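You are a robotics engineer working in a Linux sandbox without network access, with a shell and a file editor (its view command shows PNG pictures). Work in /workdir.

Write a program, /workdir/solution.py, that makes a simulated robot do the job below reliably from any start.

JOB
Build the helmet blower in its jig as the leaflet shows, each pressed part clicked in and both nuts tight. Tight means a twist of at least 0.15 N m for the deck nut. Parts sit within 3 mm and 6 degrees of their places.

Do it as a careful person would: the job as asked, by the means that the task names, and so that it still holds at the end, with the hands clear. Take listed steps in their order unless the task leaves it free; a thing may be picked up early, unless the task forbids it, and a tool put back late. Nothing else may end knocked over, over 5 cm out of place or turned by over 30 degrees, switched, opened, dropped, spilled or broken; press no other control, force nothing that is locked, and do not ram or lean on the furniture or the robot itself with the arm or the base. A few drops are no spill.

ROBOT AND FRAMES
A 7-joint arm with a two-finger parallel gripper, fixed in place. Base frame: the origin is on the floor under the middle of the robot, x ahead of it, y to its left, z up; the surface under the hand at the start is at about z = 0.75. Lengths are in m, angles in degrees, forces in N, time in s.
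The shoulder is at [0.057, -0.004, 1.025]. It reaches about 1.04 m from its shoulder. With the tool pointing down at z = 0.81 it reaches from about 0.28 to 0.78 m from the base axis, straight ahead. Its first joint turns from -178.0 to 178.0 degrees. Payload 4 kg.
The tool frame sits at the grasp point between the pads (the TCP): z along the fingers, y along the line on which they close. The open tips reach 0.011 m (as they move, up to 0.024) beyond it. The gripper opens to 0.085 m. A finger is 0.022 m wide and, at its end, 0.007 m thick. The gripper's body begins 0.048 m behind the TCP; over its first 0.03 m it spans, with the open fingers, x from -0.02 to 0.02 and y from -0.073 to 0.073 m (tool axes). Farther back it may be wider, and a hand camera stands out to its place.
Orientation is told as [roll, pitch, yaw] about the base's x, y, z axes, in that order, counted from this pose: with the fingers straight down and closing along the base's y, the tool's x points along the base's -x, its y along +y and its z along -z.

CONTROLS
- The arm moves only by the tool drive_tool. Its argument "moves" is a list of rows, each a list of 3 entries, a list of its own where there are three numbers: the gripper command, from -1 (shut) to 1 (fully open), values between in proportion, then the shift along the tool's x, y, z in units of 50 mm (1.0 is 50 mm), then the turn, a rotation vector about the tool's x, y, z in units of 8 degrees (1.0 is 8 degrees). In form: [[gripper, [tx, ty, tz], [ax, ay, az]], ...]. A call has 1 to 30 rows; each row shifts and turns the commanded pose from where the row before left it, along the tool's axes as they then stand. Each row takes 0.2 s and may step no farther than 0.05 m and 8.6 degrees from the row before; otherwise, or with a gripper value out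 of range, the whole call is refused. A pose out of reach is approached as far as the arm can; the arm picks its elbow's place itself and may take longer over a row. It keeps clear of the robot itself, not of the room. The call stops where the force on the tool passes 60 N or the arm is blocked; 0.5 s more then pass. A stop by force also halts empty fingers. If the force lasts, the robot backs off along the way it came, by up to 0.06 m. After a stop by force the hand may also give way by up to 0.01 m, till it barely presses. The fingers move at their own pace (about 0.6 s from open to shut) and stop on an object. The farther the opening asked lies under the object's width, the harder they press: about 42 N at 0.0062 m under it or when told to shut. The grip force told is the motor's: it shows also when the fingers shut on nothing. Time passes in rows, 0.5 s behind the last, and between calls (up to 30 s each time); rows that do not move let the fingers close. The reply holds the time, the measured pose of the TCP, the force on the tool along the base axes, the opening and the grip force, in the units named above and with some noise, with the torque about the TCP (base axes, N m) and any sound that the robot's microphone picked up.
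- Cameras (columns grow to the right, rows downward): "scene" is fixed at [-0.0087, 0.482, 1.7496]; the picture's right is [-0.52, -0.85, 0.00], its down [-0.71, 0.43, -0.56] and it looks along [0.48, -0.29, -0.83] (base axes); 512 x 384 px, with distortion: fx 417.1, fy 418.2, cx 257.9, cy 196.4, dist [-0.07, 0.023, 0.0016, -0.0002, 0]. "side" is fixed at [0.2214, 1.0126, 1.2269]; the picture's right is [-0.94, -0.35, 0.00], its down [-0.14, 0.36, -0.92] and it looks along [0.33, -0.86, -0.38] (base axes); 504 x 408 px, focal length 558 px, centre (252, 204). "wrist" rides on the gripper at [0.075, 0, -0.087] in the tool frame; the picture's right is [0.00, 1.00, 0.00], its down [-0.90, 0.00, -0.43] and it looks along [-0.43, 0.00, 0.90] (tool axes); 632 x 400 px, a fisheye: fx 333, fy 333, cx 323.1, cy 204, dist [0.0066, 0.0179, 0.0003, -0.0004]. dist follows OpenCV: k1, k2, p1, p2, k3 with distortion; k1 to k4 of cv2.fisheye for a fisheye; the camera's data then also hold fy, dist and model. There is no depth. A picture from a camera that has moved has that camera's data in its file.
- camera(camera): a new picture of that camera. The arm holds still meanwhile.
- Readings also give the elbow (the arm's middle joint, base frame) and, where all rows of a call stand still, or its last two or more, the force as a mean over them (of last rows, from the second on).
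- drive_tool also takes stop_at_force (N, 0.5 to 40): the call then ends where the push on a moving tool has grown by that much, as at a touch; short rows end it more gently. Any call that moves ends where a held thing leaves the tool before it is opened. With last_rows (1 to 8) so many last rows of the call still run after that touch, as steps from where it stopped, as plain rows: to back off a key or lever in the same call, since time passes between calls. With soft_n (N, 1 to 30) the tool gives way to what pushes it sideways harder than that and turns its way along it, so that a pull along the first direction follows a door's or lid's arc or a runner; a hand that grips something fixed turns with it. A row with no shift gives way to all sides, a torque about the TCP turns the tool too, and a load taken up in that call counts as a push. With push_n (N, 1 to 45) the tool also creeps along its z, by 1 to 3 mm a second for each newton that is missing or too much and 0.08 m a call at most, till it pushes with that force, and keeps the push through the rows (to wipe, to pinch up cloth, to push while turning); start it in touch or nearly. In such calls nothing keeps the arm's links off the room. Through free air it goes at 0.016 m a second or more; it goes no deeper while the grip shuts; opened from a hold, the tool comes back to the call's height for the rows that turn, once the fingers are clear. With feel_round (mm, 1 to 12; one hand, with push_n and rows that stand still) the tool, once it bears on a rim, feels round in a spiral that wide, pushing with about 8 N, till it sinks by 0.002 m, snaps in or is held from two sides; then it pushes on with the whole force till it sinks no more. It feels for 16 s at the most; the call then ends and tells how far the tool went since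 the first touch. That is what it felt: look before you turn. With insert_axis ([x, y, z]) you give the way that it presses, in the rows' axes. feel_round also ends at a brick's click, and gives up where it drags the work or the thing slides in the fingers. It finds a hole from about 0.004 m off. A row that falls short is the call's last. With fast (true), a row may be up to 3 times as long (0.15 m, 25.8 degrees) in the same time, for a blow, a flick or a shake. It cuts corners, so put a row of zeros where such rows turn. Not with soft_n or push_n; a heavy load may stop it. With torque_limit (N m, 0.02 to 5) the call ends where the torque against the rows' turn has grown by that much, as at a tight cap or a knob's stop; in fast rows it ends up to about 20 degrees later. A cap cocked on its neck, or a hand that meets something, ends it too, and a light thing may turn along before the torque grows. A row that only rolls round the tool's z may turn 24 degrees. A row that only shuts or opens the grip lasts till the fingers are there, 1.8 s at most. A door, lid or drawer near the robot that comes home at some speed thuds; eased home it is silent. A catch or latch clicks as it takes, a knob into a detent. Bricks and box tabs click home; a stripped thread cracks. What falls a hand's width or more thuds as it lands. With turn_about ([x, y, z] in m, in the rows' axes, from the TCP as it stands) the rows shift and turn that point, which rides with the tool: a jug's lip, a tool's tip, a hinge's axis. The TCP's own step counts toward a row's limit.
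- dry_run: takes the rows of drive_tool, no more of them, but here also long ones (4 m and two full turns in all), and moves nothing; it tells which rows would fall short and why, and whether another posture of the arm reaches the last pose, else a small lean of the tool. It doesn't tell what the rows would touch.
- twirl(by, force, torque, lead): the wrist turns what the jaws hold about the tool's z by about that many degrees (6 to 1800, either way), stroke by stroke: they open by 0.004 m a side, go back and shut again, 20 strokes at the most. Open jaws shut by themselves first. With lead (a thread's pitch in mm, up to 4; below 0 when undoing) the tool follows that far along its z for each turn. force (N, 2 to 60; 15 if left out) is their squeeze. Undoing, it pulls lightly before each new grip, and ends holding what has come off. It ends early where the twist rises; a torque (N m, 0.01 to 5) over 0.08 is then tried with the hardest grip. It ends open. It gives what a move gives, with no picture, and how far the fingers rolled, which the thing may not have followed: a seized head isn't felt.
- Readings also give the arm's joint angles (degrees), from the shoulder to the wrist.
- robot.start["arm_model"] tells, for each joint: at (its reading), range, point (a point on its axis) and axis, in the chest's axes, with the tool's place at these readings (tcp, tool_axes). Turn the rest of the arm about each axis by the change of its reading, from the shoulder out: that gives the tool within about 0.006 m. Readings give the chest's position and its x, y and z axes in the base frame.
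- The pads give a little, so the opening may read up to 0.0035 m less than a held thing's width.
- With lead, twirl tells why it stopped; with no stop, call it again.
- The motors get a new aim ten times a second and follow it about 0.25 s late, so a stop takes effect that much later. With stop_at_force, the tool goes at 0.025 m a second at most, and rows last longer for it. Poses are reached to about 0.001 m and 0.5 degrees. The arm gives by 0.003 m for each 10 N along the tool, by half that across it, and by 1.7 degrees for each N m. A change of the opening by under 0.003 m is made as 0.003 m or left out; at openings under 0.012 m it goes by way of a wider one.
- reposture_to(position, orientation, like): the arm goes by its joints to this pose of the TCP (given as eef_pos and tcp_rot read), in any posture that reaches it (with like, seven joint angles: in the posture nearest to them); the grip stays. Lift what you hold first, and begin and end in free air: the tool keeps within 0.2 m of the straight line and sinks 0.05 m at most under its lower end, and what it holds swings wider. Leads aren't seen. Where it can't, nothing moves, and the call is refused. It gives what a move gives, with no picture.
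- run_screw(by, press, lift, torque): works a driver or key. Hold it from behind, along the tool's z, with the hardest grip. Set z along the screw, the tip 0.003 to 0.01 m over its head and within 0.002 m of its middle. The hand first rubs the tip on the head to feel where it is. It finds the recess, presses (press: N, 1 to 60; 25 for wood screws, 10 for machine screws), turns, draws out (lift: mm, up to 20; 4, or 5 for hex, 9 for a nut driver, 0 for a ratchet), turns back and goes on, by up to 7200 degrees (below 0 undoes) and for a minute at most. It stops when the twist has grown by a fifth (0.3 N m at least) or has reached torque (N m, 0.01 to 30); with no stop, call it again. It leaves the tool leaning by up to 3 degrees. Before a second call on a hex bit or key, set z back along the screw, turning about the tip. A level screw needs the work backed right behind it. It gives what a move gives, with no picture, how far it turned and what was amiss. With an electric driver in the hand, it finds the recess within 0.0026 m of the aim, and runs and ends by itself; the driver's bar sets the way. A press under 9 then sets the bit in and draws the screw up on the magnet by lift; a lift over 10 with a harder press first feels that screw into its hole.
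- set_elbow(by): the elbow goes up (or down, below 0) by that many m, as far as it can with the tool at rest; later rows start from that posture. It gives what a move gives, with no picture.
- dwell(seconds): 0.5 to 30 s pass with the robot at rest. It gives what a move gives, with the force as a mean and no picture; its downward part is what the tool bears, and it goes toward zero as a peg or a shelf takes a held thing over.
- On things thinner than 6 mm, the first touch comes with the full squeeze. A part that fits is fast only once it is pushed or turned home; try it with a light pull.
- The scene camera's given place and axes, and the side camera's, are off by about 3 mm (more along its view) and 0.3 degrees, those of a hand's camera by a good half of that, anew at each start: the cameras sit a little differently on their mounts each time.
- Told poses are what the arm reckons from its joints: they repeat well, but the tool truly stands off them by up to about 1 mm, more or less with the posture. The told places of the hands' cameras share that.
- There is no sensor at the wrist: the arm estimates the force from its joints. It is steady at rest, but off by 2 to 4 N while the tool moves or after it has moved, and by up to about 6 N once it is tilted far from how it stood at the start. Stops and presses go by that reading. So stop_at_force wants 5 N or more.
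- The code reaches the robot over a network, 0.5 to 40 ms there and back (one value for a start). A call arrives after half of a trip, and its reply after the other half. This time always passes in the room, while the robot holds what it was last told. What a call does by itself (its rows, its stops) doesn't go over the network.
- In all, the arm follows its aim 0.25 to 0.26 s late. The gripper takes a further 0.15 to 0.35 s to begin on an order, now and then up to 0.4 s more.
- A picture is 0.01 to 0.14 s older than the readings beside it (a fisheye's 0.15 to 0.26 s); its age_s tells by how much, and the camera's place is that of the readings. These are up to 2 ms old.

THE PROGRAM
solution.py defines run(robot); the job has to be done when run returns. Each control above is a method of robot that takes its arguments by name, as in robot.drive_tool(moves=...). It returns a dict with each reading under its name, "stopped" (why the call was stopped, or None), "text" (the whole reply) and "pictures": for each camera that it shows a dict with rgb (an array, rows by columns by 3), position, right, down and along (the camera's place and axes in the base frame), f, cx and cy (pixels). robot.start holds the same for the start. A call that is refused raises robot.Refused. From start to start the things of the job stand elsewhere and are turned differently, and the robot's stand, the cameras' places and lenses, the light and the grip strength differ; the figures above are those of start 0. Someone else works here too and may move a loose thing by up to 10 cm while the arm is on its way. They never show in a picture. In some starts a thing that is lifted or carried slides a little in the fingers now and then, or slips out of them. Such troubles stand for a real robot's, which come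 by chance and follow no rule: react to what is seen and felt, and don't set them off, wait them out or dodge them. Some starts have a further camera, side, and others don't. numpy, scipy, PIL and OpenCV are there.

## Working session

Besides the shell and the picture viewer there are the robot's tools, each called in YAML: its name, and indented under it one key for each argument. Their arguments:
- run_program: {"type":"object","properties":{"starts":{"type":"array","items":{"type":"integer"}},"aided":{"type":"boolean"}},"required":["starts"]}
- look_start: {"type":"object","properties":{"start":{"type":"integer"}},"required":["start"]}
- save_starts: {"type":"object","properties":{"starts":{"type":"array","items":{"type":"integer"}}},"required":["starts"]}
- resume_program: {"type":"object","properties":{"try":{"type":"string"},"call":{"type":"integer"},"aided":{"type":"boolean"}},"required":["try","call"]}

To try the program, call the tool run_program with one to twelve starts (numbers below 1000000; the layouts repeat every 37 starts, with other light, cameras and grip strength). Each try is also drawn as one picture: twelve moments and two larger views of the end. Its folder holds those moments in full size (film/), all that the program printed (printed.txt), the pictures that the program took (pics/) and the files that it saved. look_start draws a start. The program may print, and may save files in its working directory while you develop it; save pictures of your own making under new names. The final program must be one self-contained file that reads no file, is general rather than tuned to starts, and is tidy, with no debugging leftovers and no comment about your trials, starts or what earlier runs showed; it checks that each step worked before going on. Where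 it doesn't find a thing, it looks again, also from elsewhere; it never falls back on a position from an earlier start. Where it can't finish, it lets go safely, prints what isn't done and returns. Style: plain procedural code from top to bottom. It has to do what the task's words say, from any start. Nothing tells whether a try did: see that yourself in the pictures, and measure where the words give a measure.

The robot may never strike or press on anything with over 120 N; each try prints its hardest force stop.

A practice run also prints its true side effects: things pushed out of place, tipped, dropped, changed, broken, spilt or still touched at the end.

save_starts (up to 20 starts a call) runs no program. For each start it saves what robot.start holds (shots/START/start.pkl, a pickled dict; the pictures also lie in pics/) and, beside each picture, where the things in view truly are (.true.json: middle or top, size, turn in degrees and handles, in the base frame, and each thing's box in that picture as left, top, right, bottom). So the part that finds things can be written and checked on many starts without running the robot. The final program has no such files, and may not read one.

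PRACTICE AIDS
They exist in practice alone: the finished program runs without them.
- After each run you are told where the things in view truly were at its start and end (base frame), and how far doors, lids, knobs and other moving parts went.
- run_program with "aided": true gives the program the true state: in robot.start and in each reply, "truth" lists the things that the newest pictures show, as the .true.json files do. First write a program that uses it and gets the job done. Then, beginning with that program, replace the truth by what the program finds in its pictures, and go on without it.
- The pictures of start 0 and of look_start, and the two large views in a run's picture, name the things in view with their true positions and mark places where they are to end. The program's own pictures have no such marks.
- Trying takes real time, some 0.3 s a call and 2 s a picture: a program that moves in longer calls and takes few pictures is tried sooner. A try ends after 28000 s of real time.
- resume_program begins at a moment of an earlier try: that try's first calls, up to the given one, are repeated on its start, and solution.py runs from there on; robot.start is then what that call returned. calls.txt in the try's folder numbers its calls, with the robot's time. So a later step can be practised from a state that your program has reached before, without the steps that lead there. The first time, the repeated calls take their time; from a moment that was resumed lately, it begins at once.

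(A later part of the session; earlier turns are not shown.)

```bash
cd /workdir && cat src/50_travel.py src/60_survey.py src/65_plan.py
```

```text
# ---------------------------------------------------------------- keeping clear of things

def surroundings(skip=(), bench=True):
    bodies = things(skip)
    return bodies + [(S.jig @ T, model) for T, model in BENCH] if bench and S.jig is not None else bodies


def gap(points, bodies, most=0.03):
    """The least distance of the points from the bodies, counted up to most."""
    for T, model in bodies:
        near = points[norm(points - apply(T, model["middle"])) < model["reach"] + most]
        local = apply(inv(T), near)
        for prism in model["room"]:
            close = ((local[:, 2] < prism[3] + most) & (np.abs(local[:, 0] - prism[0]) < prism[4] + most)
                     & (np.abs(local[:, 1] - prism[1]) < prism[5] + most))
            if close.any():
                most = min(most, distance([prism], local[close]).min())
        if most < 0:
            break
    return most


def carried_points():
    """Points on the hand and on what it holds, in the tool frame."""
    points = hand_points(round(S.width / MM / 2) * 2)[::3]
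    if S.held is not None:
        points = np.vstack([points, apply(S.hold, SHAPES[S.held.kind]["skin"])])
    return points


def within_reach(T):
    """The pose drawn toward the robot as far as the arm's length requires."""
    to_wrist = T[:3, 3] - S.hand_length * T[:3, 2] - S.shoulder
    excess = norm(to_wrist[:2]) - np.sqrt((S.upper_arm + S.forearm - 0.014) ** 2 - to_wrist[2] ** 2)
    return shift(*(-max(excess, 0) * unit(to_wrist[:2]))) @ T


def way_to(goal):
    """Waypoints to the goal: straight up, across at the lowest height that clears everything, and straight down."""
    points, bodies = carried_points(), surroundings()
    start = S.aim
    across = norm(goal[:2, 3] - start[:2, 3])
    room = min(0.025, 0.004 + 0.3 * (across + 0.1 * norm(untwist(inv(start) @ goal)[3:])))
    lowest = min(start[2, 3], goal[2, 3])
    if S.held is None and across > 0.1:
        lowest = max(lowest, BENCH_HEIGHT + 0.135)
    for height in np.arange(min(lowest, 1.19), 1.2, 0.015):
        a, b = (within_reach(raised(T, height - T[2, 3])) if height > T[2, 3] else T for T in (start, goal))
        if all(gap(apply(T, points), bodies, room) >= room for T in [a] + between(a, b, 0.02, 12.0)):
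            break
    return [T for T, end in ((a, start), (b, goal)) if T is not end] + [goal]


def travel(goal, settle=2):
    for _ in range(2):
        if move(*way_to(goal), settle=settle):
            return
        if "out of reach" not in S.reply["text"]:
            break
        unwind(goal[:3, 3])
    raise Trouble("the arm did not get where it was sent")


def camera_pose(target, far, R):
    """The pose with the tool turned as R from which the camera looks straight at the target from that far."""
    R = R[:3, :3]
    return pose(target - R @ (CAMERA_AT + far * unit(np.array([-0.43, 0.0, 0.9]))), R)


def unwind(p):
    """Brings the arm into its plain posture, elbow up and wrist in mid range, high over the bench's front."""
    move(within_reach(raised(S.aim, max(0.0, 1.1 - S.aim[2, 3]))))
    side = azimuth(p)
    for far, height in ((0.42, 1.1), (0.36, 1.15), (0.48, 1.2)):
        goal = np.r_[S.shoulder[:2] + far * unit(p[:2] - S.shoulder[:2]), height]
        try:
            take_reading(S.robot.reposture_to(position=goal.tolist(), orientation=[0.0, 0.0, float(wrap(side + 180))],
                                              like=[float(side), 15, 0, 80, 0, 85, 0]))
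            S.aim = S.tool
            return
        except S.robot.Refused:
            continue


# ---------------------------------------------------------------- the first look round

def new_part(name, kind, T=None, fixed=False):
    part = types.SimpleNamespace(name=name, kind=kind, T=T, fixed=fixed, seated=False, parked=False, last_seen=None,
                                 way_known=False, missed=False, faint=False, turnovers=0, strokes=0)
    S.parts.append(part)
    return part


def named(name):
    return next(part for part in S.parts if part.name == name)


WHOLE_BENCH = [(x, 0.0) for x in np.linspace(-0.42, 0.42, 7)] + [(x, -0.13) for x in np.linspace(0.42, -0.42, 5)]
WHOLE_BENCH_AGAIN = [(x, -0.2) for x in np.linspace(-0.45, 0.45, 6)] + [(x, 0.05) for x in np.linspace(0.49, -0.49, 8)]


def survey(spots, yaws=(-90, -120, -60)):
    """Pictures from above of spots given in the jig's frame."""
    views = []
    for x, y in spots:
        target = apply(S.jig, (x, y, 0))
        options = [camera_pose(target, far, S.jig @ turn("x", lean) @ turn("z", yaw) @ DOWN)
                   for far in (0.28, 0.34) for yaw in yaws for lean in (22, 10, 35, 0, 48)]
        for goal in options:
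            if strain(goal) < 1 and gap(apply(goal, hand_points(84)), surroundings()) >= 0.03:
                travel(goal)
                views.append(look())
                break
    return views


def find_base(views):
    """The jig's pose from views of it, starting from the rough one; None if the base is not seen there."""
    model, base = SHAPES["base"], S.jig[:3, 3]
    views = sorted(views, key=lambda view: norm(view["T"][:3, 3] - base))[:2]
    guesses = [S.jig @ turn("z", a) for a in np.arange(-6, 6.1, 1.5)]
    T = best_match(model, guesses, views, 0.045, 0.0015)[0][1]
    T, share = fit(model, T, views, leeway((10, 10, 3), (0.1, 0.1, 3)), spans=(3, 3, 2, 2, 1.5))
    return shift(0, 0, base[2] - T[2, 3]) @ T if share > 0.3 else None


def calibrate():
    """Looks at the base from all round, which fixes both the jig's place and the camera's seat."""
    target, views = apply(S.jig, (0, 0, 0.012)), []
    for wrist, lean in ((-125, 0), (-60, 0), (0, 24), (0, -12), (60, 0), (125, 0)):
        outward = np.cross(-UP, np.r_[unit(target[:2] - S.shoulder[:2]), 0])
        goal = camera_pose(target, 0.225, tool_at(target, wrist, np.radians(lean) * outward))
        if np.isfinite(strain(goal)):
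            travel(goal, settle=3)
            views.append(look())
    S.jig = calibrate_camera(views, S.jig)
    return views


def search_for(part):
    """Looks for a part whose place is not known: round where it was last seen, then over the whole bench."""
    rounds = [(WHOLE_BENCH, (-90, -120, -60)), (WHOLE_BENCH_AGAIN, (-60, -120, -90))]
    if part.last_seen is not None:
        x, y, _ = apply(inv(S.jig), part.last_seen)
        near = [(x + dx, min(y + dy, 0.08)) for dx, dy in ((-0.08, 0.04), (0.08, 0.04), (0.08, -0.08), (-0.08, -0.08))]
        rounds.insert(0, (near, (-90, -120, -60)))
    for spots, yaws in rounds:
        find_parts(survey(spots, yaws))
        if part.T is not None:
            return
    raise Stuck("the " + part.name + " can not be found")


# ---------------------------------------------------------------- choosing grasps

# Where each kind is gripped (mm): its width between the pads, the yaw of the closing line from its y axis
# (None: round), half the face's breadth, and the heights between which the face lies.
GRIPS = {
    "motor": [(29.6, None, 0, 1, 27.5)],
    "fan": [(18, None, 0, 11, 20.3)],
    "filter": [(70, 0, 6, 0, 48), (12, 90, 35, 0, 48)],
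    "timer": [(20, 0, 11, 0, 40), (22, 90, 10, 0, 40)],
    "cutout": [(14, 0, 12, 0, 28), (24, 90, 7, 0, 28)],
    "deck": [(50, None, 0, 44, 59)],
    "nut": [(22, None, 0, 0, 12)],
    "wheel": [(23, None, 0, 0, 10.2)],
    "heater": [(41.5, None, 0, 0, 30)],
    "duct": [(57, None, 0, 0, 90)],
    "guard": [(56.6, None, 0, 7.7, 18.8)],
    "prop": [(17.6, None, 0, 75.5, 80.4)],
}
GRIPS_WHEN_LYING = {"timer": [(5.8, None, 0, 42, 68)], "prop": [(13, None, 0, 20, 62)]}


def is_round(kind):
    return KINDS[kind].spin < 90


def grasps(kind, T, tilts, fine):
    """The ways to grip a kind that rests at T, tilted so many degrees from its axis: (cost, width, tool in its frame).
    With fine there are more of them, also off the middle of the pads."""
    first_yaw = heading(np.cross(T[2, :3], UP)) - 90 if abs(T[2, 2]) < 0.998 else 0.0
    all_round = first_yaw + np.arange(0, 360, 10 if fine else 15)
    for width, yaw, breadth, z0, z1 in GRIPS[kind] + (GRIPS_WHEN_LYING.get(kind, []) if abs(T[2, 2]) < 0.7 else []):
        across, up = np.meshgrid(np.linspace(-breadth, breadth, 15 if breadth else 1), np.linspace(z0, z1, 25))
        face = np.c_[across.ravel(), 0 * up.ravel(), up.ravel()] * MM
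        tip = fingertip(width * MM)
        for tilt, aside in itertools.product(tilts, (0, -4, 4, -7, 7) if fine else (0,)):
            yaws = [a for a in (all_round if yaw is None else (yaw, yaw + 180))
                    if abs((T @ turn("z", a))[2, 1]) < 0.55 and (T @ turn("z", a) @ turn("y", tilt))[2, 2] > 0.33]
            heights = np.linspace(z0, z1, 3 + min(int((z1 - z0) / 5), 7))[::1 if abs(tilt) <= 90 else -1]
            if tilt % 180 == 0:
                places = [(heights[-1], bite) for bite in (5, 6.5, 8, 9.5, 11, 13, 16, 20, 25, 30) if bite < z1 - z0 + 10]
            else:
                places = itertools.product(heights[1:], (0, 2.5, 5, 8, 12))
            for height, bite in places if yaws else []:
                G = shift(0, 0, height * MM) @ turn("y", tilt) @ DOWN @ shift(aside * MM, 0, bite * MM - tip)
                on_pad = apply(inv(G), face)
                on_pad = on_pad[(np.abs(on_pad[:, 0]) < 10 * MM) & (on_pad[:, 2] < tip - 0.5 * MM) & (on_pad[:, 2] > tip - 0.036)]
                lever = norm(on_pad.std(0)) if len(on_pad) > 3 else 0.0
                if lever > 1.1 * MM and on_pad[:, 2].min() < tip - 3.5 * MM:
                    cost = 4 * MM / lever + min(abs(tilt), 180 - abs(tilt)) / 90 + abs(aside) / 10 + 2 * (width < 10)
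                    for a in yaws:
                        yield cost + 3 * abs((T @ turn("z", a))[2, 1]), width * MM, turn("z", a) @ G


def room_for_hand(tool, width, bodies, own):
    """(cost, margin): how tight it is to come down onto a grasp with the fingers a margin wider on each side."""
    best = (np.inf, None)
    points = apply(tool, hand_points(round(width / MM)))
    shut = gap(points, bodies, 0.006)
    if shut < 0.8 * MM or gap(points, [own], 0.001) < -1.2 * MM:
        return best
    for margin in (5 * MM, 3 * MM, 2 * MM):
        points = apply(tool, hand_points(round(min(width + 2 * margin, WIDEST) / MM)))
        low = points[points[:, 2] < points[:, 2].min() + 0.06]
        points = np.vstack([points] + [low[::2] + rise * UP for rise in (0.008, 0.02, 0.04)])
        room = min(shut, gap(points, bodies, 0.006), gap(points, [own], 0.006) + 0.5 * MM)
        if room > 0.8 * MM:
            best = min(best, (3 * MM / room + 2 * MM / margin - 0.9, margin), key=lambda item: item[0])
        if room >= min(shut, margin):
            break
    return best


def tool_cost(tool):
    lean, wrist = lean_and_wrist(tool)
    return 2 * strain(tool) + 0.5 * norm(lean) ** 2


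def either_way_up(part):
    return KINDS[part.kind].flips and not part.way_known


def turned_over(kind, T):
    middle = shift(*SHAPES[kind]["middle"])
    return T @ middle @ INVERTED @ inv(middle)


def plan_transfer(part, targets, tilts, fine):
    """The best grasp to take the part from where it rests to one of the (cost, pose) targets, or None."""
    model, bodies, known = SHAPES[part.kind], surroundings([part.name]), {}

    def room(tool, width, T):
        key = (np.round(tool[:3] * 2000).astype(int).tobytes(), width)
        if key not in known:
            known[key] = room_for_hand(tool, width, bodies, (T, model))
        return known[key]

    def ends(G):
        """The target poses for this grasp with the arm's cost there, cheapest first."""
        spun = inv(turn("z", heading(G[:2, 1]))) if is_round(part.kind) else np.eye(4)
        key = np.round((spun @ G)[:3, :3], 2).tobytes()
        if key not in known:
            known[key] = sorted(((cost + tool_cost(P @ spun @ G), k) for k, (cost, P) in enumerate(targets)))[:12]
        return [(cost, targets[k][1] @ spun) for cost, k in known[key] if np.isfinite(cost)]

    options = []
    for T in [part.T, turned_over(part.kind, part.T)][:1 + either_way_up(part)]:
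        for cost, width, G in grasps(part.kind, T, tilts, fine):
            cost += tool_cost(T @ G)
            if np.isfinite(cost) and ends(G):
                options.append((cost + ends(G)[0][0], cost, T, width, G))
    best = types.SimpleNamespace(cost=9.0)
    for least, cost, T, width, G in sorted(options, key=lambda option: option[0])[:6000]:
        if least > best.cost - 0.1:
            break
        tight, margin = room(T @ G, width, T)
        for end_cost, P in ends(G):
            if cost + tight + end_cost > best.cost - 0.1:
                break
            end_tight, end_margin = room(P @ G, width, P)
            if cost + tight + end_cost + end_tight < best.cost and np.isfinite(strain(P @ G)):
                best = types.SimpleNamespace(cost=cost + tight + end_cost + end_tight, T=T, G=G, P=P, width=width,
                                             margin=margin, end_margin=end_margin)
    return best if best.cost < 9.0 else None


def seat_of(part):
    return named(part.host).T @ part.seat


def seats(part):
    step = 15 if is_round(part.kind) else KINDS[part.kind].spin
    return [(0.0, seat_of(part) @ turn("z", yaw)) for yaw in np.arange(0, 360, step)]


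def parking_places(part, rest, nearest=0.36):
    """Free spots on the bench's front strip, with the part turned as rest and at all yaws."""
    model, others, out = SHAPES[part.kind], things([part.name]), []
    here = S.tool[:3, 3] if part is S.held else part.T[:3, 3]
    for x, y in itertools.product(np.arange(-0.48, 0.49, 0.06), (-0.17, -0.23)):
        spot = apply(S.jig, (x, y - max(0.0, model["reach"] - 0.085), 0))
        far = norm(spot[:2] - S.shoulder[:2])
        if nearest < far < 0.66 and gap(spot[None], others, 0.2) > model["reach"] + 0.05:
            out.append((2 * norm(spot - here) + 3 * abs(far - 0.52), spot))
    poses = []
    for cost, spot in sorted(out, key=lambda item: item[0])[:8]:
        T = settled(model, pose(spot, rest[:3, :3]) @ shift(*-model["middle"]))
        poses += [(cost, shift(*spot) @ turn("z", yaw) @ shift(*-spot) @ T) for yaw in range(0, 360, 20)]
    return poses


def tilt_of(part):
    tilt = angle_between(part.T[:3, 2], UP)
    return min(tilt, 180 - tilt) if either_way_up(part) else tilt


def handy_to_stand_up(part):
    """Parking places where the part lies on its side, in line with the robot."""
    if is_round(part.kind):
        rests = [FLAT, FLAT @ turn("z", 180)]
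    else:
        rests = [level(part.kind, part.T)] if tilt_of(part) < 135 else [FLAT, EDGE]
    poses = []
    for rest in rests:
        for cost, P in parking_places(part, rest, 0.49):
            off = angle_between(P[:2, 2], S.shoulder[:2] - P[:2, 3])
            if (min(off, 180 - off) if either_way_up(part) else off) < 25:
                poses.append((cost, P))
    return poses


def both_ways(*tilts):
    return sorted({sign * tilt for tilt in tilts for sign in (1, -1)}, key=abs)


def next_move(part, to_seat=True, fine=False):
    """A plan that takes the part to its seat or else to a spot from which that is easier; None if there is none."""
    tilt, ways = tilt_of(part), []
    if tilt < 4 and to_seat:
        ways += [(True, seats(part), [0]), (True, seats(part), both_ways(11, 22))]
    if tilt < 45:
        ways += [(False, parking_places(part, UPRIGHT), both_ways(0, 11, 22, 33) + both_ways(6, 16) * fine)]
    elif tilt < 135:
        ways += [(False, parking_places(part, UPRIGHT), both_ways(48, 55, 62, 69)),
                 (False, handy_to_stand_up(part), both_ways(90, 75, 105, 60, 120))]
    else:
        ways += [(False, handy_to_stand_up(part), both_ways(118, 125, 132, 139, 146)),
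                 (False, parking_places(part, INVERTED, 0.49), [180] + both_ways(169, 158))]
    plans = []
    for home, targets, tilts in ways:
        plan = plan_transfer(part, targets, tilts, fine)
        if plan:
            plan.home = home
            if plan.cost < 4.8 or part.parked:
                return plan
            plans.append((plan.cost + len(plans), plan))
    return min(plans, key=lambda item: item[0])[1] if plans else None
```

```bash
cd /workdir && cat src/70_handle.py src/75_fit.py src/90_job.py
```

```text
# ---------------------------------------------------------------- looking closely

def close_views(target, reach, skip, number=2):
    """Pictures of a spot from near by, from sides as different as the arm allows."""
    outward = np.cross(-UP, np.r_[unit(target[:2] - S.shoulder[:2]), 0])
    bodies, blockers = surroundings(), blockers_near(target, skip)
    around = target + reach * np.array([(0.7, 0, 0), (-0.7, 0, 0), (0, 0.7, 0), (0, -0.7, 0), (0, 0, 0)])
    points, options = hand_points(round(S.opening / MM))[::2], []
    for wrist, lean in itertools.product(range(-120, 121, 30), (0, 14, 28, 42)):
        for far in max(0.16, 0.12 + 0.9 * reach) + np.arange(0, 0.17, 0.02):
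            goal = camera_pose(target, far, tool_at(target, wrist, np.radians(lean) * outward))
            if np.isfinite(strain(goal)) and gap(apply(goal, points), bodies, 0.018) >= 0.018:
                eye, hid = apply(goal, CAMERA_AT), np.zeros(len(around), bool)
                for T, prisms in blockers:
                    hid |= hidden(prisms, apply(inv(T), around), apply(inv(T), eye))
                options.append((strain(goal) + 10 * far + 3 * hid.mean() + lean / 100, goal, unit(eye - target)))
                break
    views, taken = [], []
    while options and len(views) < number:
        costs = [cost + 0.2 * abs(lean_and_wrist(goal)[1] - lean_and_wrist(S.aim)[1]) / 90
                 + sum(max(0, 48 - angle_between(way, other)) for other in taken) / 12 for cost, goal, way in options]
        _, goal, way = options.pop(int(np.argmin(costs)))
        travel(goal)
        views.append(look())
        taken.append(way)
    return views


def shaft_hole_contrast(T, views):
    """How much darker than its surroundings the timer shaft's hole would be, if the deck stood at T."""
    ring = np.array([(np.cos(a), np.sin(a), 0) for a in np.arange(8) * np.pi / 4])
    points = apply(T, (np.r_[TIMER_AT, 44] + np.vstack([1.2 * ring, 6 * ring])) * MM)
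    total = 0.0
    for view in views:
        if in_sight(view, points, [(T, SHAPES["deck"]["solids"])]).all():
            grey = sample(view["image"], project(view, apply(inv(view["T"]), points))[None])[0].mean(1)
            total += grey[8:].mean() - grey[:8].mean()
    return total


def measure(kind, guess, views, blockers):
    """Fits a part near a guessed pose, resting on what is under it unless it clearly does not: (share, pose)."""
    model = SHAPES[kind]
    T, share = fit(model, guess, views, leeway(3, 5), blockers)
    skin, flat = apply(inv(S.jig) @ T, model["skin"]), level(kind, T)
    options = [(0.8 * share, raised(T, max(0.0, ground(skin).min() - skin[:, 2].min())))]
    for rest in ways_to_rest(model, flat):
        tipped = angle_between(rest[2, :3], flat[2, :3]) > 1
        prior = leeway((2, 2, 0.5), (2, 2, 3)) if tipped else leeway((2, 2, 0.01), (0.01, 0.01, 3))
        rest, share = fit(model, rest, views, prior, blockers, (3, 2, 1.5, 1.5))
        options.append((0.95 * share if tipped else share, rest))
    log("measure", *[f"{s:.2f}" + brief(T) for s, T in options])  #D
    return max(options, key=lambda item: item[0])


def check_neighbours(view, part):
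    """Notes the other loose parts that the view should show and does not."""
    eye = view["T"][:3, 3]
    for other in loose_parts():
        model = SHAPES[other.kind]
        middle = apply(other.T, model["middle"])
        if other is not part and not other.faint and norm(middle - eye) < 0.33:
            blockers = blockers_near(middle, [other.name])
            edges = apply(other.T, visible_edges(model, apply(inv(other.T), eye))[0])
            if in_sight(view, edges, blockers).mean() > 0.85:
                score = slide(model, other.T, [view], square_of_shifts(2 * MM, 1 * MM), blockers).max()
                other.missed = other.missed or score < 0.38
                if score < 0.38: log("MISSED", other.name, round(score, 2), brief(other.T), against_truth(other, other.T))  #D


def inspect(part):
    """Measures where a loose part rests, and forgets its place if it is not there."""
    model = SHAPES[part.kind]
    middle = apply(part.T, model["middle"])
    set_opening(0.06)
    views = close_views(middle, model["reach"], [part.name])
    blockers = blockers_near(middle, [part.name])
    guess = best_match(model, [part.T], views, 8 * MM, 0.75 * MM, blockers)[0][1]
    found = [measure(part.kind, T, views, blockers) for T in look_alikes(part.kind, guess)]
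    share, T = max(found, key=lambda item: shaft_hole_contrast(item[1], views) if part.kind == "deck" else item[0])
    log("inspect", part.name, round(share, 2), brief(T), "moved", small(inv(part.T) @ T), against_truth(part, T))  #D
    if share > 0.28 and colour_share(part.kind, T, views, blockers) > 0.3:
        part.faint = part.faint or (part.missed and norm(apply(T, model["middle"]) - middle) < 2 * MM)
        part.T, part.missed = T, False
    else:
        lose(part, middle)
    for view in views:
        check_neighbours(view, part)


def lose(part, spot):
    part.T, part.last_seen = None, spot
    part.parked = part.way_known = part.missed = False


def locate(part):
    """Makes sure of a loose part's place, searching for it where need be."""
    for _ in range(4):
        searched = part.T is None
        if searched:
            search_for(part)
        inspect(part)
        if part.T is not None:
            return
        if searched:
            S.mistaken.append((part.kind, part.last_seen))
    raise Stuck("the " + part.name + " can not be found")


def loose_parts():
    return [part for part in S.parts if not part.fixed and part.T is not None]


def missed_parts():
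    return [part for part in loose_parts() if part.missed]


# ---------------------------------------------------------------- taking and putting down

def height_to_clear(part, tool):
    """How far the open hand has to rise from that pose for its tips to be over the part."""
    tips = apply(tool, hand_points(round(S.opening / MM)))[:, 2].min()
    return max(apply(part.T, SHAPES[part.kind]["skin"])[:, 2].max() - tips, 0.005) + 0.01


def pick_up(part, plan):
    model, part.T = SHAPES[part.kind], plan.T
    S.opening = min(plan.width + 2 * plan.margin, WIDEST)
    hover = height_to_clear(part, part.T @ plan.G)
    travel(within_reach(raised(part.T @ plan.G, hover)), settle=3)
    view = look()
    T, share = fit(model, part.T, [view], leeway((2, 2, 0.05), (0.01, 0.01, 2)), blockers_near(part.T[:3, 3], [part.name]))
    moved = apply(T, model["middle"]) - apply(part.T, model["middle"])
    log("hover", round(share, 2), small(inv(part.T) @ T), against_truth(part, T))  #D
    if share < 0.22 or norm(moved) > 3 * MM:
        raise Trouble("the " + part.name + " is no longer where it was")
    check_neighbours(view, part)
    if missed_parts():
        raise Trouble("the " + missed_parts()[0].name + " is not seen where it was")
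    part.T = shift(*moved) @ part.T if is_round(part.kind) else T
    grasp = part.T @ plan.G
    if not move(raised(grasp, hover - 0.005)) or feel_toward(grasp, 8, 0.005):
        raise Trouble("the fingers met something on the way down to the " + part.name)
    set_opening(plan.width - 0.009)
    log("grip", round(S.width / MM, 2), "of", plan.width / MM, S.reply["grip_force"], small(inv(grasp) @ S.tool))  #D
    if not -0.0045 < S.width - plan.width < 0.0015:
        set_opening(plan.width + 2 * plan.margin)
        raise Trouble("the fingers did not close on the " + part.name + " as they should")
    along_pads = untwist(inv(S.tool) @ grasp) * [1, 0, 1, 0, 1, 0]
    S.held, S.hold, S.plan, S.grip_width = part, twist(along_pads) @ inv(plan.G), plan, S.width
    if not move(within_reach(raised(S.aim, 0.02)), step=0.008):
        raise Trouble("the " + part.name + " did not come up")


def still_held():
    return S.width > S.grip_width - 0.004


def check_hold():
    if not still_held():
        raise Trouble("the " + S.held.name + " slipped out of the fingers")


def tool_for(target):
    return target @ inv(S.hold)


def rise_over(part):
    move(within_reach(raised(S.aim, height_to_clear(part, S.tool) + 0.015)), step=0.012)


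def let_go():
    part = S.held
    part.T, S.held = S.tool @ S.hold, None
    set_opening(S.plan.width + 2 * S.plan.end_margin)
    rise_over(part)


def put_down():
    part, goal = S.held, tool_for(S.plan.P)
    travel(raised(goal, 0.012))
    check_hold()
    feel_toward(raised(goal, -0.003), 6, 0.002)
    log("put", round(over(goal) / MM, 1), S.reply["ft_force"], bool(S.reply["stopped"]), against_truth(part, S.plan.P))  #D
    let_go()
    part.T, part.parked = S.plan.P, True


def free_the_hand():
    """After a trouble: notes what the hand has lost, rises, and sets down what it still holds."""
    drive([S.aim] * 3)
    part = S.held
    if part is not None and not still_held():
        lose(part, S.tool[:3, 3])
        S.held = None
    move(within_reach(raised(S.aim, 0.03 if S.held else 0.06)), step=0.012)
    if S.held is not None:
        plan, bodies = S.plan, surroundings()
        places = [(cost + tool_cost(P @ plan.G), P) for cost, P in parking_places(part, plan.P)]
        roomy = (P for cost, P in sorted(places, key=lambda item: item[0]) if np.isfinite(cost)
                 and np.isfinite(room_for_hand(P @ plan.G, plan.width, bodies, (P, SHAPES[part.kind]))[0]))
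        plan.P = next(roomy, plan.T)
        put_down()


# ---------------------------------------------------------------- fitting parts

CLICKS_IN = ("motor", "fan", "timer", "cutout", "wheel", "duct", "guard", "prop")
ONE_WAY_UP = ("cutout", "duct")  # look the same both ways up, but click in only one
# The opening with which the fingertips bear on each kind's top, and that top's height (mm).
TOPS = {"motor": (12, 28), "fan": (0, 21.5), "filter": (0, 47.7), "timer": (12, 39.8), "cutout": (0, 27.7), "deck": (43, 59),
        "nut": (0, 12), "wheel": (0, 13.7), "heater": (29, 30), "duct": (47, 90), "guard": (0, 36.5), "prop": (0, 85.2)}
NUT = 0.022


def line_up(part):
    """Brings the held part just over its seat, by a close look at what takes it. Returns the seated tool pose."""
    host, P = named(part.host), S.plan.P
    if feel_toward(raised(tool_for(P), part.depth + 0.006), 8, 0.005):
        move(raised(S.aim, 0.004))
    drive([S.aim] * 2)
    check_hold()
    blockers = blockers_near(P[:3, 3], [host.name]) + [(S.tool @ S.hold, SHAPES[part.kind]["solids"])]
    T, share = fit(SHAPES[host.kind], host.T, [look()], leeway((1, 1, 0.1), (0.01, 0.01, 0.2)), blockers, (3, 2, 1.5, 1.5))
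    log("host", round(share, 2), small(inv(host.T) @ T))  #D
    goal = tool_for(T @ inv(host.T) @ P if share > 0.25 else P)
    move(raised(goal, over(goal)), settle=1)
    return goal


def enter(part, attempt):
    """Lowers the held part into its seat and pushes it in as hard as the grip safely bears.
    Returns how far over the seat it then is."""
    goal = line_up(part)
    log("lined", small(inv(raised(goal, over(goal))) @ S.tool), against_truth(part, S.tool @ S.hold))  #D
    feel_toward(raised(goal, 0.002 if part.kind == "nut" else -0.002), 6)
    log("entered", round(over(goal) / MM, 1), "of", part.depth / MM, small(inv(goal) @ S.tool), S.reply["ft_force"], S.clicked, against_truth(part, S.tool @ S.hold))  #D
    if over(goal) > part.depth - 0.0015:
        push_down(8)
        log("leaned", round(over(goal) / MM, 1), S.reply["ft_force"], S.clicked)  #D
    if over(goal) > part.depth - 0.0015:
        push_down(0)
        drive([S.aim] * 2, push_n=8, feel_round=2.5 + attempt, insert_axis=(-S.tool[2, :3]).tolist())
        log("felt", round(over(goal) / MM, 1), small(inv(goal) @ S.tool), S.reply["text"].split("\n")[-2:], S.clicked, against_truth(part, S.tool @ S.hold))  #D
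    before = np.inf
    while part.kind != "nut" and not S.clicked and -0.002 < over(goal) < before - 0.001:
        before = over(goal)
        push_down(17 if part.kind in CLICKS_IN else 8)
        log("pressed", 0, round(over(goal) / MM, 1), small(inv(goal) @ S.tool), S.reply["ft_force"], S.clicked, against_truth(part, S.tool @ S.hold))  #D
    push_down(0)
    check_hold()
    return over(goal)


def insert(part):
    """Puts the held part into its seat and lets go of it there. Returns how far over the seat it is."""
    travel(raised(tool_for(S.plan.P), part.approach))
    S.clicked = False
    for attempt in range(3):
        height = enter(part, attempt)
        if S.clicked or height < part.depth - 0.0017:
            part.seated = True
            let_go()
            part.T = raised(part.T, S.plan.P[2, 3] - part.T[2, 3])
            return height
        move(raised(S.aim, 0.008), step=0.004)
    raise Trouble("the " + part.name + " does not go in")


def poke(part, force):
    """Presses on a seated part's top with the fingertips. Returns how far the part then stands over its seat."""
    opening, top = np.array(TOPS[part.kind]) * MM
    set_opening(opening)
    spot, bodies = part.T[:3, 3] + (top + fingertip(opening)) * UP, surroundings([part.name])
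    points, now = hand_points(round(opening / MM)), lean_and_wrist(S.aim)[1]
    tools = [tool_at(spot, wrist) for wrist in sorted(range(-130, 131, 10), key=lambda wrist: abs(wrist - now))]
    goal = max(tools, key=lambda T: gap(apply(T, points), bodies, 0.006))
    travel(raised(goal, part.depth + 0.004))
    feel_toward(raised(goal, -GIVE * force - 0.008), force, 0.002)
    height = over(goal)
    log("poked", force, round(height / MM, 1), small(inv(goal) @ S.tool), S.reply["ft_force"], bool(S.reply["stopped"]), S.clicked, heard(), against_truth(part, part.T))  #D
    rise_over(part)
    return height


def press_home(part):
    """Presses a seated part till it clicks, if it is of that kind, and feels whether it sits as low as it should."""
    for force in (28, 40) if part.kind in CLICKS_IN else (10,):
        height = poke(part, force)
        if S.clicked:
            return
    if abs(height) > 0.003:
        part.seated = False
        raise Trouble("the " + part.name + " does not sit right")
    if part.kind in ONE_WAY_UP and part.turnovers < 2:
        part.T, part.turnovers = turned_over(part.kind, part.T), part.turnovers + 1
        part.seated, part.parked, part.way_known = False, False, True
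        raise Trouble("the " + part.name + " does not click in this way up")
    if part.kind in CLICKS_IN:
        print("The", part.name, "is down on its seat, but no click was heard.")


def grip_nut(part, wrist, squeeze):
    """Takes a new grip on a nut on its stud, from that turn of the wrist."""
    set_opening(NUT + 0.006)
    roll(lean_and_wrist(S.aim)[1] - wrist)
    tips = max(0.0055, 0.009 - 0.0006 * part.strokes)
    if not move(tool_at(part.T[:3, 3] + (tips + fingertip(NUT)) * UP, wrist), step=0.008, settle=1):
        raise Trouble("the hand can not get round the " + part.name)
    set_opening(NUT - squeeze)
    log("shut", part.strokes, round(S.width / MM, 1), S.reply["grip_force"], S.reply["ft_force"], against_truth(part, part.T))  #D
    if abs(S.width - NUT) > 0.004:
        part.seated = part.strokes > 0
        set_opening(NUT + 0.006)
        raise Trouble("the " + part.name + " is not between the fingers")


def withstands_twist():
    """Turns the gripped nut on a little. It is tight if its corners force the fingers apart instead of following them."""
    narrowest = S.width
    for _ in range(6):
        roll(12)
        narrowest = min(narrowest, S.width)
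        log("twist", round(S.width / MM, 2), S.reply["grip_force"], S.reply["wrist_torque"][2], heard())  #D
        if S.width > narrowest + 0.0008:
            return True
    return False


def screw_down(part):
    """Runs a nut that rests on its stud down, stroke by stroke, till it is tight and lies on the deck."""
    set_opening(NUT + 0.006)
    travel(tool_at(part.T[:3, 3] + (0.03 + fingertip(NUT)) * UP, 119))
    tight = False
    while not tight and part.strokes < 18:
        grip_nut(part, 119, 0.0035)
        drive([raised(S.aim, -0.001)])
        roll(238)
        part.strokes += 1
        if part.strokes >= 10:
            grip_nut(part, -40, 0.0055)
            tight = withstands_twist()
    set_opening(NUT + 0.006)
    rise_over(part)
    if not tight or abs(poke(part, 10)) > 0.003:
        raise Stuck("the " + part.name + " does not come tight on the deck")


# ---------------------------------------------------------------- the job

def list_parts():
    """The leaflet's steps: each part, the part that takes it, its seat there and how deep it goes in (mm)."""
    steps = [("motor", "motor", "base", (0, 0, FLOOR), 8), ("fan", "fan", "base", (0, 0, 35), 11)]
    steps += [(side + " filter", "filter", "base", (*at, FLOOR), 12) for side, at in zip(("right", "left"), SLOTS)]
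    steps += [("timer", "timer", "base", (*TIMER_AT, FLOOR), 8), ("cutout", "cutout", "base", (*CUTOUT_AT, FLOOR), 8),
              ("deck", "deck", "base", (0, 0, RIM), 14)]
    steps += [(side + " nut", "nut", "deck", (*at, 44), 9) for side, at in zip(("right", "left"), STUDS)]
    steps += [("timer wheel", "wheel", "deck", (*TIMER_AT, 45), 10), ("heater ring", "heater", "deck", (0, 0, 44), 15),
              ("duct", "duct", "deck", (0, 0, 44), 15), ("guard", "guard", "duct", (0, 0, 82.3), 7.7)]
    steps += [("prop " + str(k + 1), "prop", "deck", (*at, 44), 9) for k, at in enumerate(CORNERS)]
    for name, kind, host, seat, depth in steps:
        part = new_part(name, kind)
        part.host, part.seat, part.depth = host, shift(*np.array(seat) * MM), depth * MM
        part.approach = {"deck": 65, "duct": 42}.get(kind, depth + 15) * MM


def find_jig():
    """Finds the jig roughly from the fixed camera and then with the wrist camera. Returns the views of the bench."""
    picture = S.robot.start["pictures"]["scene"]
    for aside in (0.4, -0.5, 0.0):
        _, S.jig = guess_jig(make_view(picture))
        unwind(apply(S.jig, (-0.25, 0, 0)))
        views = survey(WHOLE_BENCH)
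        jig = find_base(views)
        if jig is not None:
            S.jig = jig
            return views
        unwind(np.array([0.1, aside, 0.0]))
        picture = S.robot.camera(camera="scene")["pictures"]["scene"]
    raise Stuck("the jig can not be found")


def look_round():
    """Finds the jig and the parts."""
    views = find_jig()
    base = new_part("base", "base", S.jig, fixed=True)
    calibrate()
    base.T = S.jig
    for view in views:
        view["T"] = view["told"] @ S.mount
    find_parts(views)
    if any(part.T is None for part in S.parts):
        find_parts(views + survey(WHOLE_BENCH_AGAIN, (-60, -120, -90)))
    log("not found", [p.name for p in S.parts if p.T is None])  #D


def take_nearest(part):
    """Of the loose parts of one kind, lets the one nearest to the robot stand for this step."""
    alike = [other for other in loose_parts() if other.kind == part.kind]
    if alike:
        other = min(alike, key=lambda item: norm(item.T[:2, 3] - S.shoulder[:2]))
        for key in ("T", "parked", "last_seen", "missed", "faint"):
            vars(part)[key], vars(other)[key] = vars(other)[key], vars(part)[key]


def clear_a_neighbour(part):
    """Moves away one of the loose parts that stand nearest to this one."""
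    skin = apply(part.T, SHAPES[part.kind]["skin"])
    near = [(gap(skin, [(other.T, SHAPES[other.kind])], 0.08), other) for other in loose_parts() if other is not part]
    for far, other in sorted(near, key=lambda item: item[0]):
        if far < 0.08 and not other.parked:
            locate(other)
            plan = next_move(other, to_seat=False) or next_move(other, to_seat=False, fine=True)
            log("plan neighbour", other.name, describe(plan))  #D
            if plan:
                pick_up(other, plan)
                put_down()
                return
    raise Stuck("the " + part.name + " can not be gripped where it is")


def transfer(part):
    """Takes a loose part to its seat, or a step toward that. Returns whether it is known to be home."""
    locate(part)
    for other in missed_parts():
        locate(other)
    plan = next_move(part) or next_move(part, fine=True)
    log("plan", part.name, describe(plan))  #D
    if plan is None:
        clear_a_neighbour(part)
        return False
    pick_up(part, plan)
    if not plan.home:
        put_down()
        return False
    height = insert(part)
    return S.clicked if part.kind in CLICKS_IN else part.kind != "nut" and abs(height) < 0.0015


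def fit_part(part):
    take_nearest(part)
    hand_is_free = True
    for _ in range(20):
        try:
            if not hand_is_free:
                free_the_hand()
                hand_is_free = True
            if not part.seated:
                part.fixed = transfer(part)
            if part.seated and not part.fixed:
                (screw_down if part.kind == "nut" else press_home)(part)
                part.fixed = True
        except Trouble as trouble:
            print("Trying again:", trouble)
            log("TROUBLE", trouble, S.reply["stopped"])  #D
            hand_is_free = False
        if part.fixed:
            part.T = S.plan.P
            return
    raise Stuck("the " + part.name + " could not be fitted")


def build():
    for part in S.parts:
        if not part.fixed:
            checkpoint(part)  #D
            fit_part(part)


def run(robot):
    begin(robot)
    list_parts()
    try:
        look_round()
        build()
    except (Stuck, Trouble) as reason:
        print("Stopped:", reason)
        log("STUCK", reason)  #D
        print("Not done:", ", ".join(part.name for part in S.parts if not part.fixed))
    move(within_reach(raised(S.aim, 0.1)))
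    log("FINISHED", [p.name for p in S.parts if not p.fixed])  #D
```

```bash
cd /workdir && cat dev/pics.py dev/core.py dev/data.py dev/w_log.py dev/w_fmt.py dev/w_goon.py dev/x_press.py dev/build.py dev/lg.sh dev/slips.py
```

```text
# pics.py run cols scale call... : wrist pictures by call number
import sys,glob,pickle,cv2,numpy as np
d='/workdir/runs/'+sys.argv[1]; cols=int(sys.argv[2]); sc=float(sys.argv[3])
L=pickle.load(open(d+'/looks.pkl','rb')); fs=sorted(glob.glob(d+'/pics/*wrist.png'))[-len(L):]; calls=np.array([l['call'] for l in L]); ims=[]
for c in sys.argv[4:]:
    k=int(np.abs(calls-int(c)).argmin()); im=cv2.resize((255*(cv2.imread(fs[k])/255.)**0.75).astype(np.uint8),None,fx=sc,fy=sc,interpolation=cv2.INTER_AREA)
    cv2.putText(im,str(calls[k]),(4,16),0,0.6,(0,255,255),2); ims.append(im)
while len(ims)%cols: ims.append(ims[0]*0)
cv2.imwrite('/workdir/tmp/a.png',np.vstack([np.hstack(ims[i:i+cols]) for i in range(0,len(ims),cols)]))
import glob,sys,time
sys.path.insert(0,'/workdir/dev')
for f in sorted(glob.glob('/workdir/src/*.py')): exec(compile(open(f).read(),f,'exec'))
import geo,json,pickle
def truth(s):
    th={}
    for f in glob.glob(f'/workdir/shots/{s%37}/pics/*.true.json'):
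        for t in json.load(open(f))['things']: th[(t['name'],tuple(t['centre']))]=t
    return list(th.values())
def true_jig(s):
    l=[t for t in truth(s) if t['name']=='liner prop']; c=np.mean([t['centre'] for t in l],0)
    return pose([*c[:2],0.756])@turn('z',l[0]['yaw'])@shift(0.35333,-0.02467,0)
def fake(s):
    begin(types.SimpleNamespace(start=geo.start(s)))
exec(open('/workdir/dev/data.py').read())
def load_state(run,call):
    s=int(run.split('start')[-1]); fake(s if s<40 else s%37)
    vars(S).update(pickle.load(open(f'/workdir/runs/{run}/state{call}.pkl','rb')))
exec(open('/workdir/dev/w_fmt.py').read())
def log(*a): print(*a)
# offline access to a run's wrist pictures as views
import os
def run_views(run,keep=lambda k,l:True):
    d=glob.glob(f'/workdir/runs/{run}')[0]; s=int(d.split('start')[-1]); 
    fake(s%37 if s>39 else s)
    looks=pickle.load(open(d+'/looks.pkl','rb')); fs=sorted(glob.glob(d+'/pics/*wrist.png'))[-len(looks):]
    if os.path.exists(d+'/calib.npy'): S.jig,S.mount=np.load(d+'/calib.npy')
    else: S.jig,S.mount=looks[-1]['jig'],looks[-1]['mount']
    out=[]
    for k,(f,l) in enumerate(zip(fs,looks)):
        if not keep(k,l): continue
        v=make_view(geo.load(f)); v['T']=v['told']@S.mount; v['tool']=l['tool']; v['hand']=[(l['tool']@T,p) for T,p in fingers(l['width'])]; v['look']=l; out.append(v)
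    return out
def overlay(view,items,scale=3,centre=None,half=60):
    im=view['rgb'][...,::-1]; im=(255*(im/255.)**0.7).astype(np.uint8)
    o=np.zeros(2)
    if centre is not None:
        c=project(view,apply(inv(view['T']),centre)); o=np.round(c-half); im=cv2.warpAffine(im,np.array([[1,0,-o[0]],[0,1,-o[1]]]),(2*half,2*half))
    im=cv2.resize(im,None,fx=scale,fy=scale,interpolation=cv2.INTER_CUBIC)
    for k,(T,m) in enumerate(items):
        p,_=edges_in_view(m,T,view,[])
        for q in (project(view,apply(inv(view['T'])@T,p))-o+0.5)*scale-0.5: cv2.circle(im,(int(q[0]*4),int(q[1]*4)),3,[(0,255,0),(255,0,255),(0,255,255)][k%3],-1,cv2.LINE_AA,2)
    return im
def sheet(ims,cols,f='a'):
    ims=list(ims)
    while len(ims)%cols: ims.append(ims[0]*0)
    cv2.imwrite(f'/workdir/tmp/{f}.png',np.vstack([np.hstack(ims[i:i+cols]) for i in range(0,len(ims),cols)]))
# dev wrapper: logs calls and prints to log.txt, keeps the pose and opening of each look
import sys, time, pickle, traceback, builtins
np.set_printoptions(precision=2, suppress=True, linewidth=200)
_run=run
class Spy:
    def __init__(s,r): s.r=r; s.start=r.start; s.Refused=r.Refused; s.n=0; s.looks=[]; s.f=open('calls_full.txt','w'); s.truth=r.start.get('truth')
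    def __getattr__(s,name):
        def call(**kw):
            r=getattr(s.r,name)(**kw); s.n+=1
            if 'truth' in r: s.truth=r['truth']
            k={a:(b if a!='moves' else len(b)) for a,b in kw.items()}
            known=('t','eef_pos','tcp_rot','ft_force','wrist_torque','gripper_width','grip_force','joint angles')
            extra=[l for l in r.get('text','').split('\n') if l.split(':')[0] not in known+('elbow','chest position','chest axes',"joints allow a turn about the tool's z of")]
            s.f.write(f"{s.n} {name} {k} "+' '.join(str(r[a]) for a in known if a in r)+' | '+' ; '.join(extra)[:500]+'\n'); s.f.flush()
            if name=='camera' and kw['camera']=='wrist':
                s.looks.append(dict(call=s.n,tool=S.tool,width=S.width,mount=S.mount,jig=S.jig,hold=S.hold,held=S.held and S.held.name,parts=[dict(vars(p)) for p in S.parts],truth=s.truth)); pickle.dump(s.looks,open('looks.pkl','wb'))
            return r
        return call
def log(*a): builtins.print(f"[{S.robot.n} {S.reply['t']:.0f}s {time.time()-T0:.0f}r]",*a,file=LOG,flush=True)
def run(robot):
    global LOG,T0
    T0=time.time(); LOG=open('log.txt','w')
    try: _run(Spy(robot))
    except BaseException: traceback.print_exc(file=LOG); LOG.flush(); builtins.print(traceback.format_exc()[-400:])
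# dev formatting helpers
def brief(T):
    J=inv(S.jig)@T; return f"({J[0,3]*1e3:.1f},{J[1,3]*1e3:.1f},{J[2,3]*1e3:.1f} yaw{heading(J[:2,0] if abs(J[2,2])>.7 else J[:2,2]):.1f} tilt{angle_between(J[:3,2],UP):.1f})"
def small(T):
    v=untwist(T)*np.r_[[1e3]*3,[57.3]*3]; return '['+' '.join(f'{a:.1f}' for a in v)+']'
def describe(p):
    if p is None: return None
    a,b=lean_and_wrist(p.T@p.G),lean_and_wrist(p.P@p.G); tip=apply(p.G,(0,0,fingertip(p.width)))
    return f"{'HOME' if p.home else 'park'} c{p.cost:.1f} w{p.width*1e3:.0f} tipz{tip[2]*1e3:.1f} m{p.margin*1e3:.0f}/{p.end_margin*1e3:.0f} lean{norm(a[0])*57.3:.0f}/{norm(b[0])*57.3:.0f} wrist{a[1]:.0f}/{b[1]:.0f}"+('' if p.home else ' to'+brief(p.P))
TRUE_NAMES={'deck':'blower deck','duct':'air duct','prop':'liner prop','filter':'air filter','heater':'heater ring','guard':'nozzle guard','fan':'fan','timer':'timer','cutout':'thermal cutout','wheel':'timer wheel','motor':'fan motor','nut':'deck nut'}
def against_truth(part,T):
    tr=getattr(S.robot,'truth',None)
    if not tr: return ''
    c=apply(T,SHAPES[part.kind]['middle']); l=[t for t in (tr['things'] if isinstance(tr,dict) else tr) if t['name']==TRUE_NAMES[part.kind]]
    if not l: return 'T?'
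    t=min(l,key=lambda t:norm(c-t['centre'])); e=(c-t['centre'])*1e3
    return f"T({e[0]:.1f},{e[1]:.1f},{e[2]:.1f} z{t.get('foot_top_z')} tilt{t.get('tilt')} yaw{t.get('yaw')})"
def debug(kind,g,f): log('find',kind,*[f"{a:.2f}/{b:.2f}"+(brief(T) if b>0.33 else '') for (a,_),(b,T) in zip(g,f)])
def heard(): return [l for l in S.reply['text'].split('\n') if l.startswith('heard')]
def checkpoint(part):
    pickle.dump({k:v for k,v in vars(S).items() if k not in('robot','reply')},open(f'state{S.robot.n}.pkl','wb')); log('CHECKPOINT',part.name)
# dev: go on after a stuck part
def build():
    for part in S.parts:
        if not part.fixed:
            checkpoint(part)
            try: fit_part(part)
            except Stuck as e:
                log('STUCK',e); builtins.print('STUCK',e)
                if part.name in ('deck',): raise
                free_the_hand()
                if part.T is None: part.last_seen=None
builtins_print=print
def print(*a): log('PRINT',*a)
# experiment: force-depth profiles
RESUME=('009_start11',160)
def heard(r): return [l for l in r['text'].split('\n') if l.startswith('heard')]
def profile(part,goal,top,most=36,stp=0.0015):
    h=top
    while h>-0.013:
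        h-=stp
        move(raised(goal,h),settle=2)
        S.aim=raised(goal,h) if not S.reply['stopped'] else S.aim
        r=S.reply
        log('  h',round(h*1e3,1),small(inv(goal)@S.tool),r['ft_force'],r['wrist_torque'],heard(r),round(S.width*1e3,1),against_truth(part,S.tool@S.hold))
        if r['ft_force'][2]>most or (heard(r) and r['ft_force'][2]>0 and h<-0.002): break
def rawmove(goal,n=1,settle=2,**o):
    d=inv(S.aim)@goal; v=untwist(d)/n
    r=take_reading(S.robot.drive_tool(moves=[row(twist(v))]*n+[row()]*settle,**o)); S.aim=goal if not r['stopped'] else S.tool
    return r
def profile(part,goal,top,most=36,stp=0.0015,low=-0.013):
    h=top; got=False
    while h>low:
        h-=stp
        r=rawmove(raised(goal,h)); got=got or bool(heard(r))
        log('  h',round(h*1e3,1),small(inv(goal)@S.tool),r['ft_force'],r['wrist_torque'],heard(r),round(S.width*1e3,1),against_truth(part,S.tool@S.hold))
        if r['ft_force'][2]>most or (got and h<-0.002): break
        if r['ft_force'][2]>9 and S.tool[2,3]-goal[2,3]>part.depth-0.003 and part.kind!='deck':
            r=stay(2,push_n=10,feel_round=3,insert_axis=(-S.tool[2,:3]).tolist()); got=got or bool(heard(r))
            log('  feel',small(inv(goal)@S.tool),r['text'].split('\n')[-3:],against_truth(part,S.tool@S.hold))
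            goal=shift(*(S.tool[:2,3]-goal[:2,3]))@goal; h=S.tool[2,3]-goal[2,3]-0.002
    rawmove(S.tool)
def press_in(part, plan):
    goal = line_up(part, plan)
    profile(part,goal,part.depth+0.002,most=14 if part.kind=='deck' else 36)
    look()
    let_go(plan.width, plan.end_margin)
    part.T, part.fixed = plan.P, True
def roll(by,sink,**o):
    n=int(np.ceil(abs(by)/23.5))
    r=take_reading(S.robot.drive_tool(moves=[row(turn('z',by/n))]*n,**o))
    S.aim=S.tool if r['stopped'] else S.aim@turn('z',by)
    return r
def screw_on(part, plan):
    goal = line_up(part, plan)
    profile(part,goal,part.depth+0.002,most=7,stp=0.001,low=0.003)
    axis=(S.tool@S.hold)[:3,3]
    seat=plan.P[:3,3]
    def tr(): return against_truth(part,pose(seat))
    set_opening(0.032); stay(); log('open',tr())
    tip=fingertip(0.022)
    for k in range(11):
        z=max(0.0035,0.009-0.0008*k)
        at=np.r_[axis[:2],seat[2]+z+tip]
        if k==0: move(tool_at(at,140),settle=1)
        else:
            w=lean_and_wrist(S.aim)[1]; roll(w-140,0); move(tool_at(at,140),settle=1)
        set_opening(0.013 if k>5 else 0.0185); stay(2); r=S.reply
        log('shut',k,round(S.width*1e3,1),r['grip_force'],r['ft_force'],r['wrist_torque'],r['joint angles'],small(inv(tool_at(at,140))@S.tool),tr())
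        for j in range(4):
            r=roll(70,0,torque_limit=0.2); log('  roll',round(lean_and_wrist(S.tool)[1]),r['ft_force'],r['wrist_torque'],r['stopped'],heard(r),tr())
            if r['stopped']: break
        if r['stopped']:
            for j in range(14):
                r=rawmove(S.aim@turn('z',5)); log('  tighten',round(lean_and_wrist(S.tool)[1],1),r['ft_force'],r['wrist_torque'],r['stopped'],heard(r),round(S.width*1e3,1),tr())
                if heard(r) or (part.name=='left nut' and abs(r['wrist_torque'][2])>0.35): break
            if abs(r['wrist_torque'][2])>0.25 or heard(r): break
        set_opening(0.032); stay()
    look()
    S.hold=inv(S.tool)@plan.P
    let_go(plan.width, plan.end_margin)
    part.T, part.fixed = plan.P, True
def run(robot):
    l=next(l for l in pickle.load(open(f'/workdir/runs/{RESUME[0]}/looks.pkl','rb')) if l['call']==RESUME[1])
    st=robot.start; robot.start=pickle.load(open(f"/workdir/shots/{RESUME[0].split('start')[1]}/start.pkl",'rb')); begin(robot); take_reading(st); S.aim=S.tool; S.opening=S.width+0.0003
    S.mount,S.jig=l['mount'],l['jig']; S.parts=[types.SimpleNamespace(**p) for p in l['parts']]
    named('timer wheel').seat=shift(0.030,-0.044,0.044); named('timer wheel').depth=0.011
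    for part in S.parts[1:]:
        if part.name in ('duct',) and part.fixed: continue
        if part.name=='prop 3': break
        if not part.fixed:
            fit_part(part); look(); log("END", part.name, against_truth(part, part.T))
import glob,sys
s=''.join(open(f).read() for f in sorted(glob.glob('/workdir/src/*.py')))
if sys.argv[1:]==['final']: s=''.join(l for l in s.splitlines(True) if not l.rstrip().endswith('#D'))
else:
    for f in sys.argv[1:]: s+='\n\n'+open('/workdir/dev/'+f).read()
open('/workdir/solution.py','w').write(s); compile(s,'solution.py','exec'); print(s.count('\n'),'lines')
#!/bin/bash
# lg.sh run pattern
egrep "$2" /workdir/runs/$1/log.txt | sed "s/'chest position[^']*',\? \?//; s/'chest axes[^']*',\? \?//; s/np.float64//g; s/; the commanded pose is now the measured one//; s/it sank and bears again, or is held from two sides/SANK/; s/the tool went since the first touch/went/" | cut -c1-${3:-260}
exec(open('/workdir/dev/core.py').read())
import re
for run in sys.argv[1:]:
  for d in sorted(glob.glob(f'/workdir/runs/{run}_start*')):
    L=open(d+'/calls_full.txt').read().split('\n'); looks=pickle.load(open(d+'/looks.pkl','rb')); logs=open(d+'/log.txt').read().split('\n')
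    for l in L:
        if 'left the tool' in l:
            n=int(l.split()[0]); J=looks[-1]['jig']; m=re.search(r'\} ([0-9.]+) \[([^\]]*)\]',l); p=np.array(eval(m.group(2)))
            pl=[x for x in logs if ' plan ' in x and int(x[1:].split()[0])<n][-1].split(']')[1]; g=[x for x in logs if ' grip ' in x and int(x[1:].split()[0])<n][-1]
            kind=[k for k in TRUE_NAMES if k in pl.split(' HOME')[0].split(' park')[0]][-1]; kind={'timer wheel':'wheel'}.get(pl[6:17],kind)
            aft=next((k for k in looks if k['call']>n+6),None); tr=aft and aft['truth']; tr=(tr['things'] if isinstance(tr,dict) else tr) or []
            print(d[-11:],n,pl[5:30],'dt',round(float(m.group(1))-float(g.split()[1][:-1]),1),'tool',(apply(inv(J),p)*1e3).round(),re.search(r'row \d+',l).group(0),l.split("'moves': ")[1][:2],[((apply(inv(J),t['centre'])*1e3).round().tolist(),t.get('tilt')) for t in tr if t['name']==TRUE_NAMES[kind]][:2])
```

```bash
cd /workdir && sed -n 50,72p runs/012_start51/calls.txt | cut -c1-200; python3 dev/pics.py 012_start51 2 1 58 60 62 64
```

```text
50 108.6 s drive_tool
51 110.7 s drive_tool
52 112.4 s drive_tool
53 113.6 s drive_tool
54 115.5 s drive_tool
55 116.7 s drive_tool
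56 118.2 s drive_tool
57 120.6 s drive_tool
58 120.6 s camera
59 122.4 s drive_tool
60 122.4 s camera
61 124.0 s drive_tool
62 124.1 s camera
63 126.0 s drive_tool
64 126.0 s camera
65 135.3 s drive_tool
66 135.4 s camera
67 137.1 s drive_tool
68 137.2 s camera
69 138.9 s drive_tool
70 138.9 s camera
71 140.8 s drive_tool
72 140.8 s camera
```

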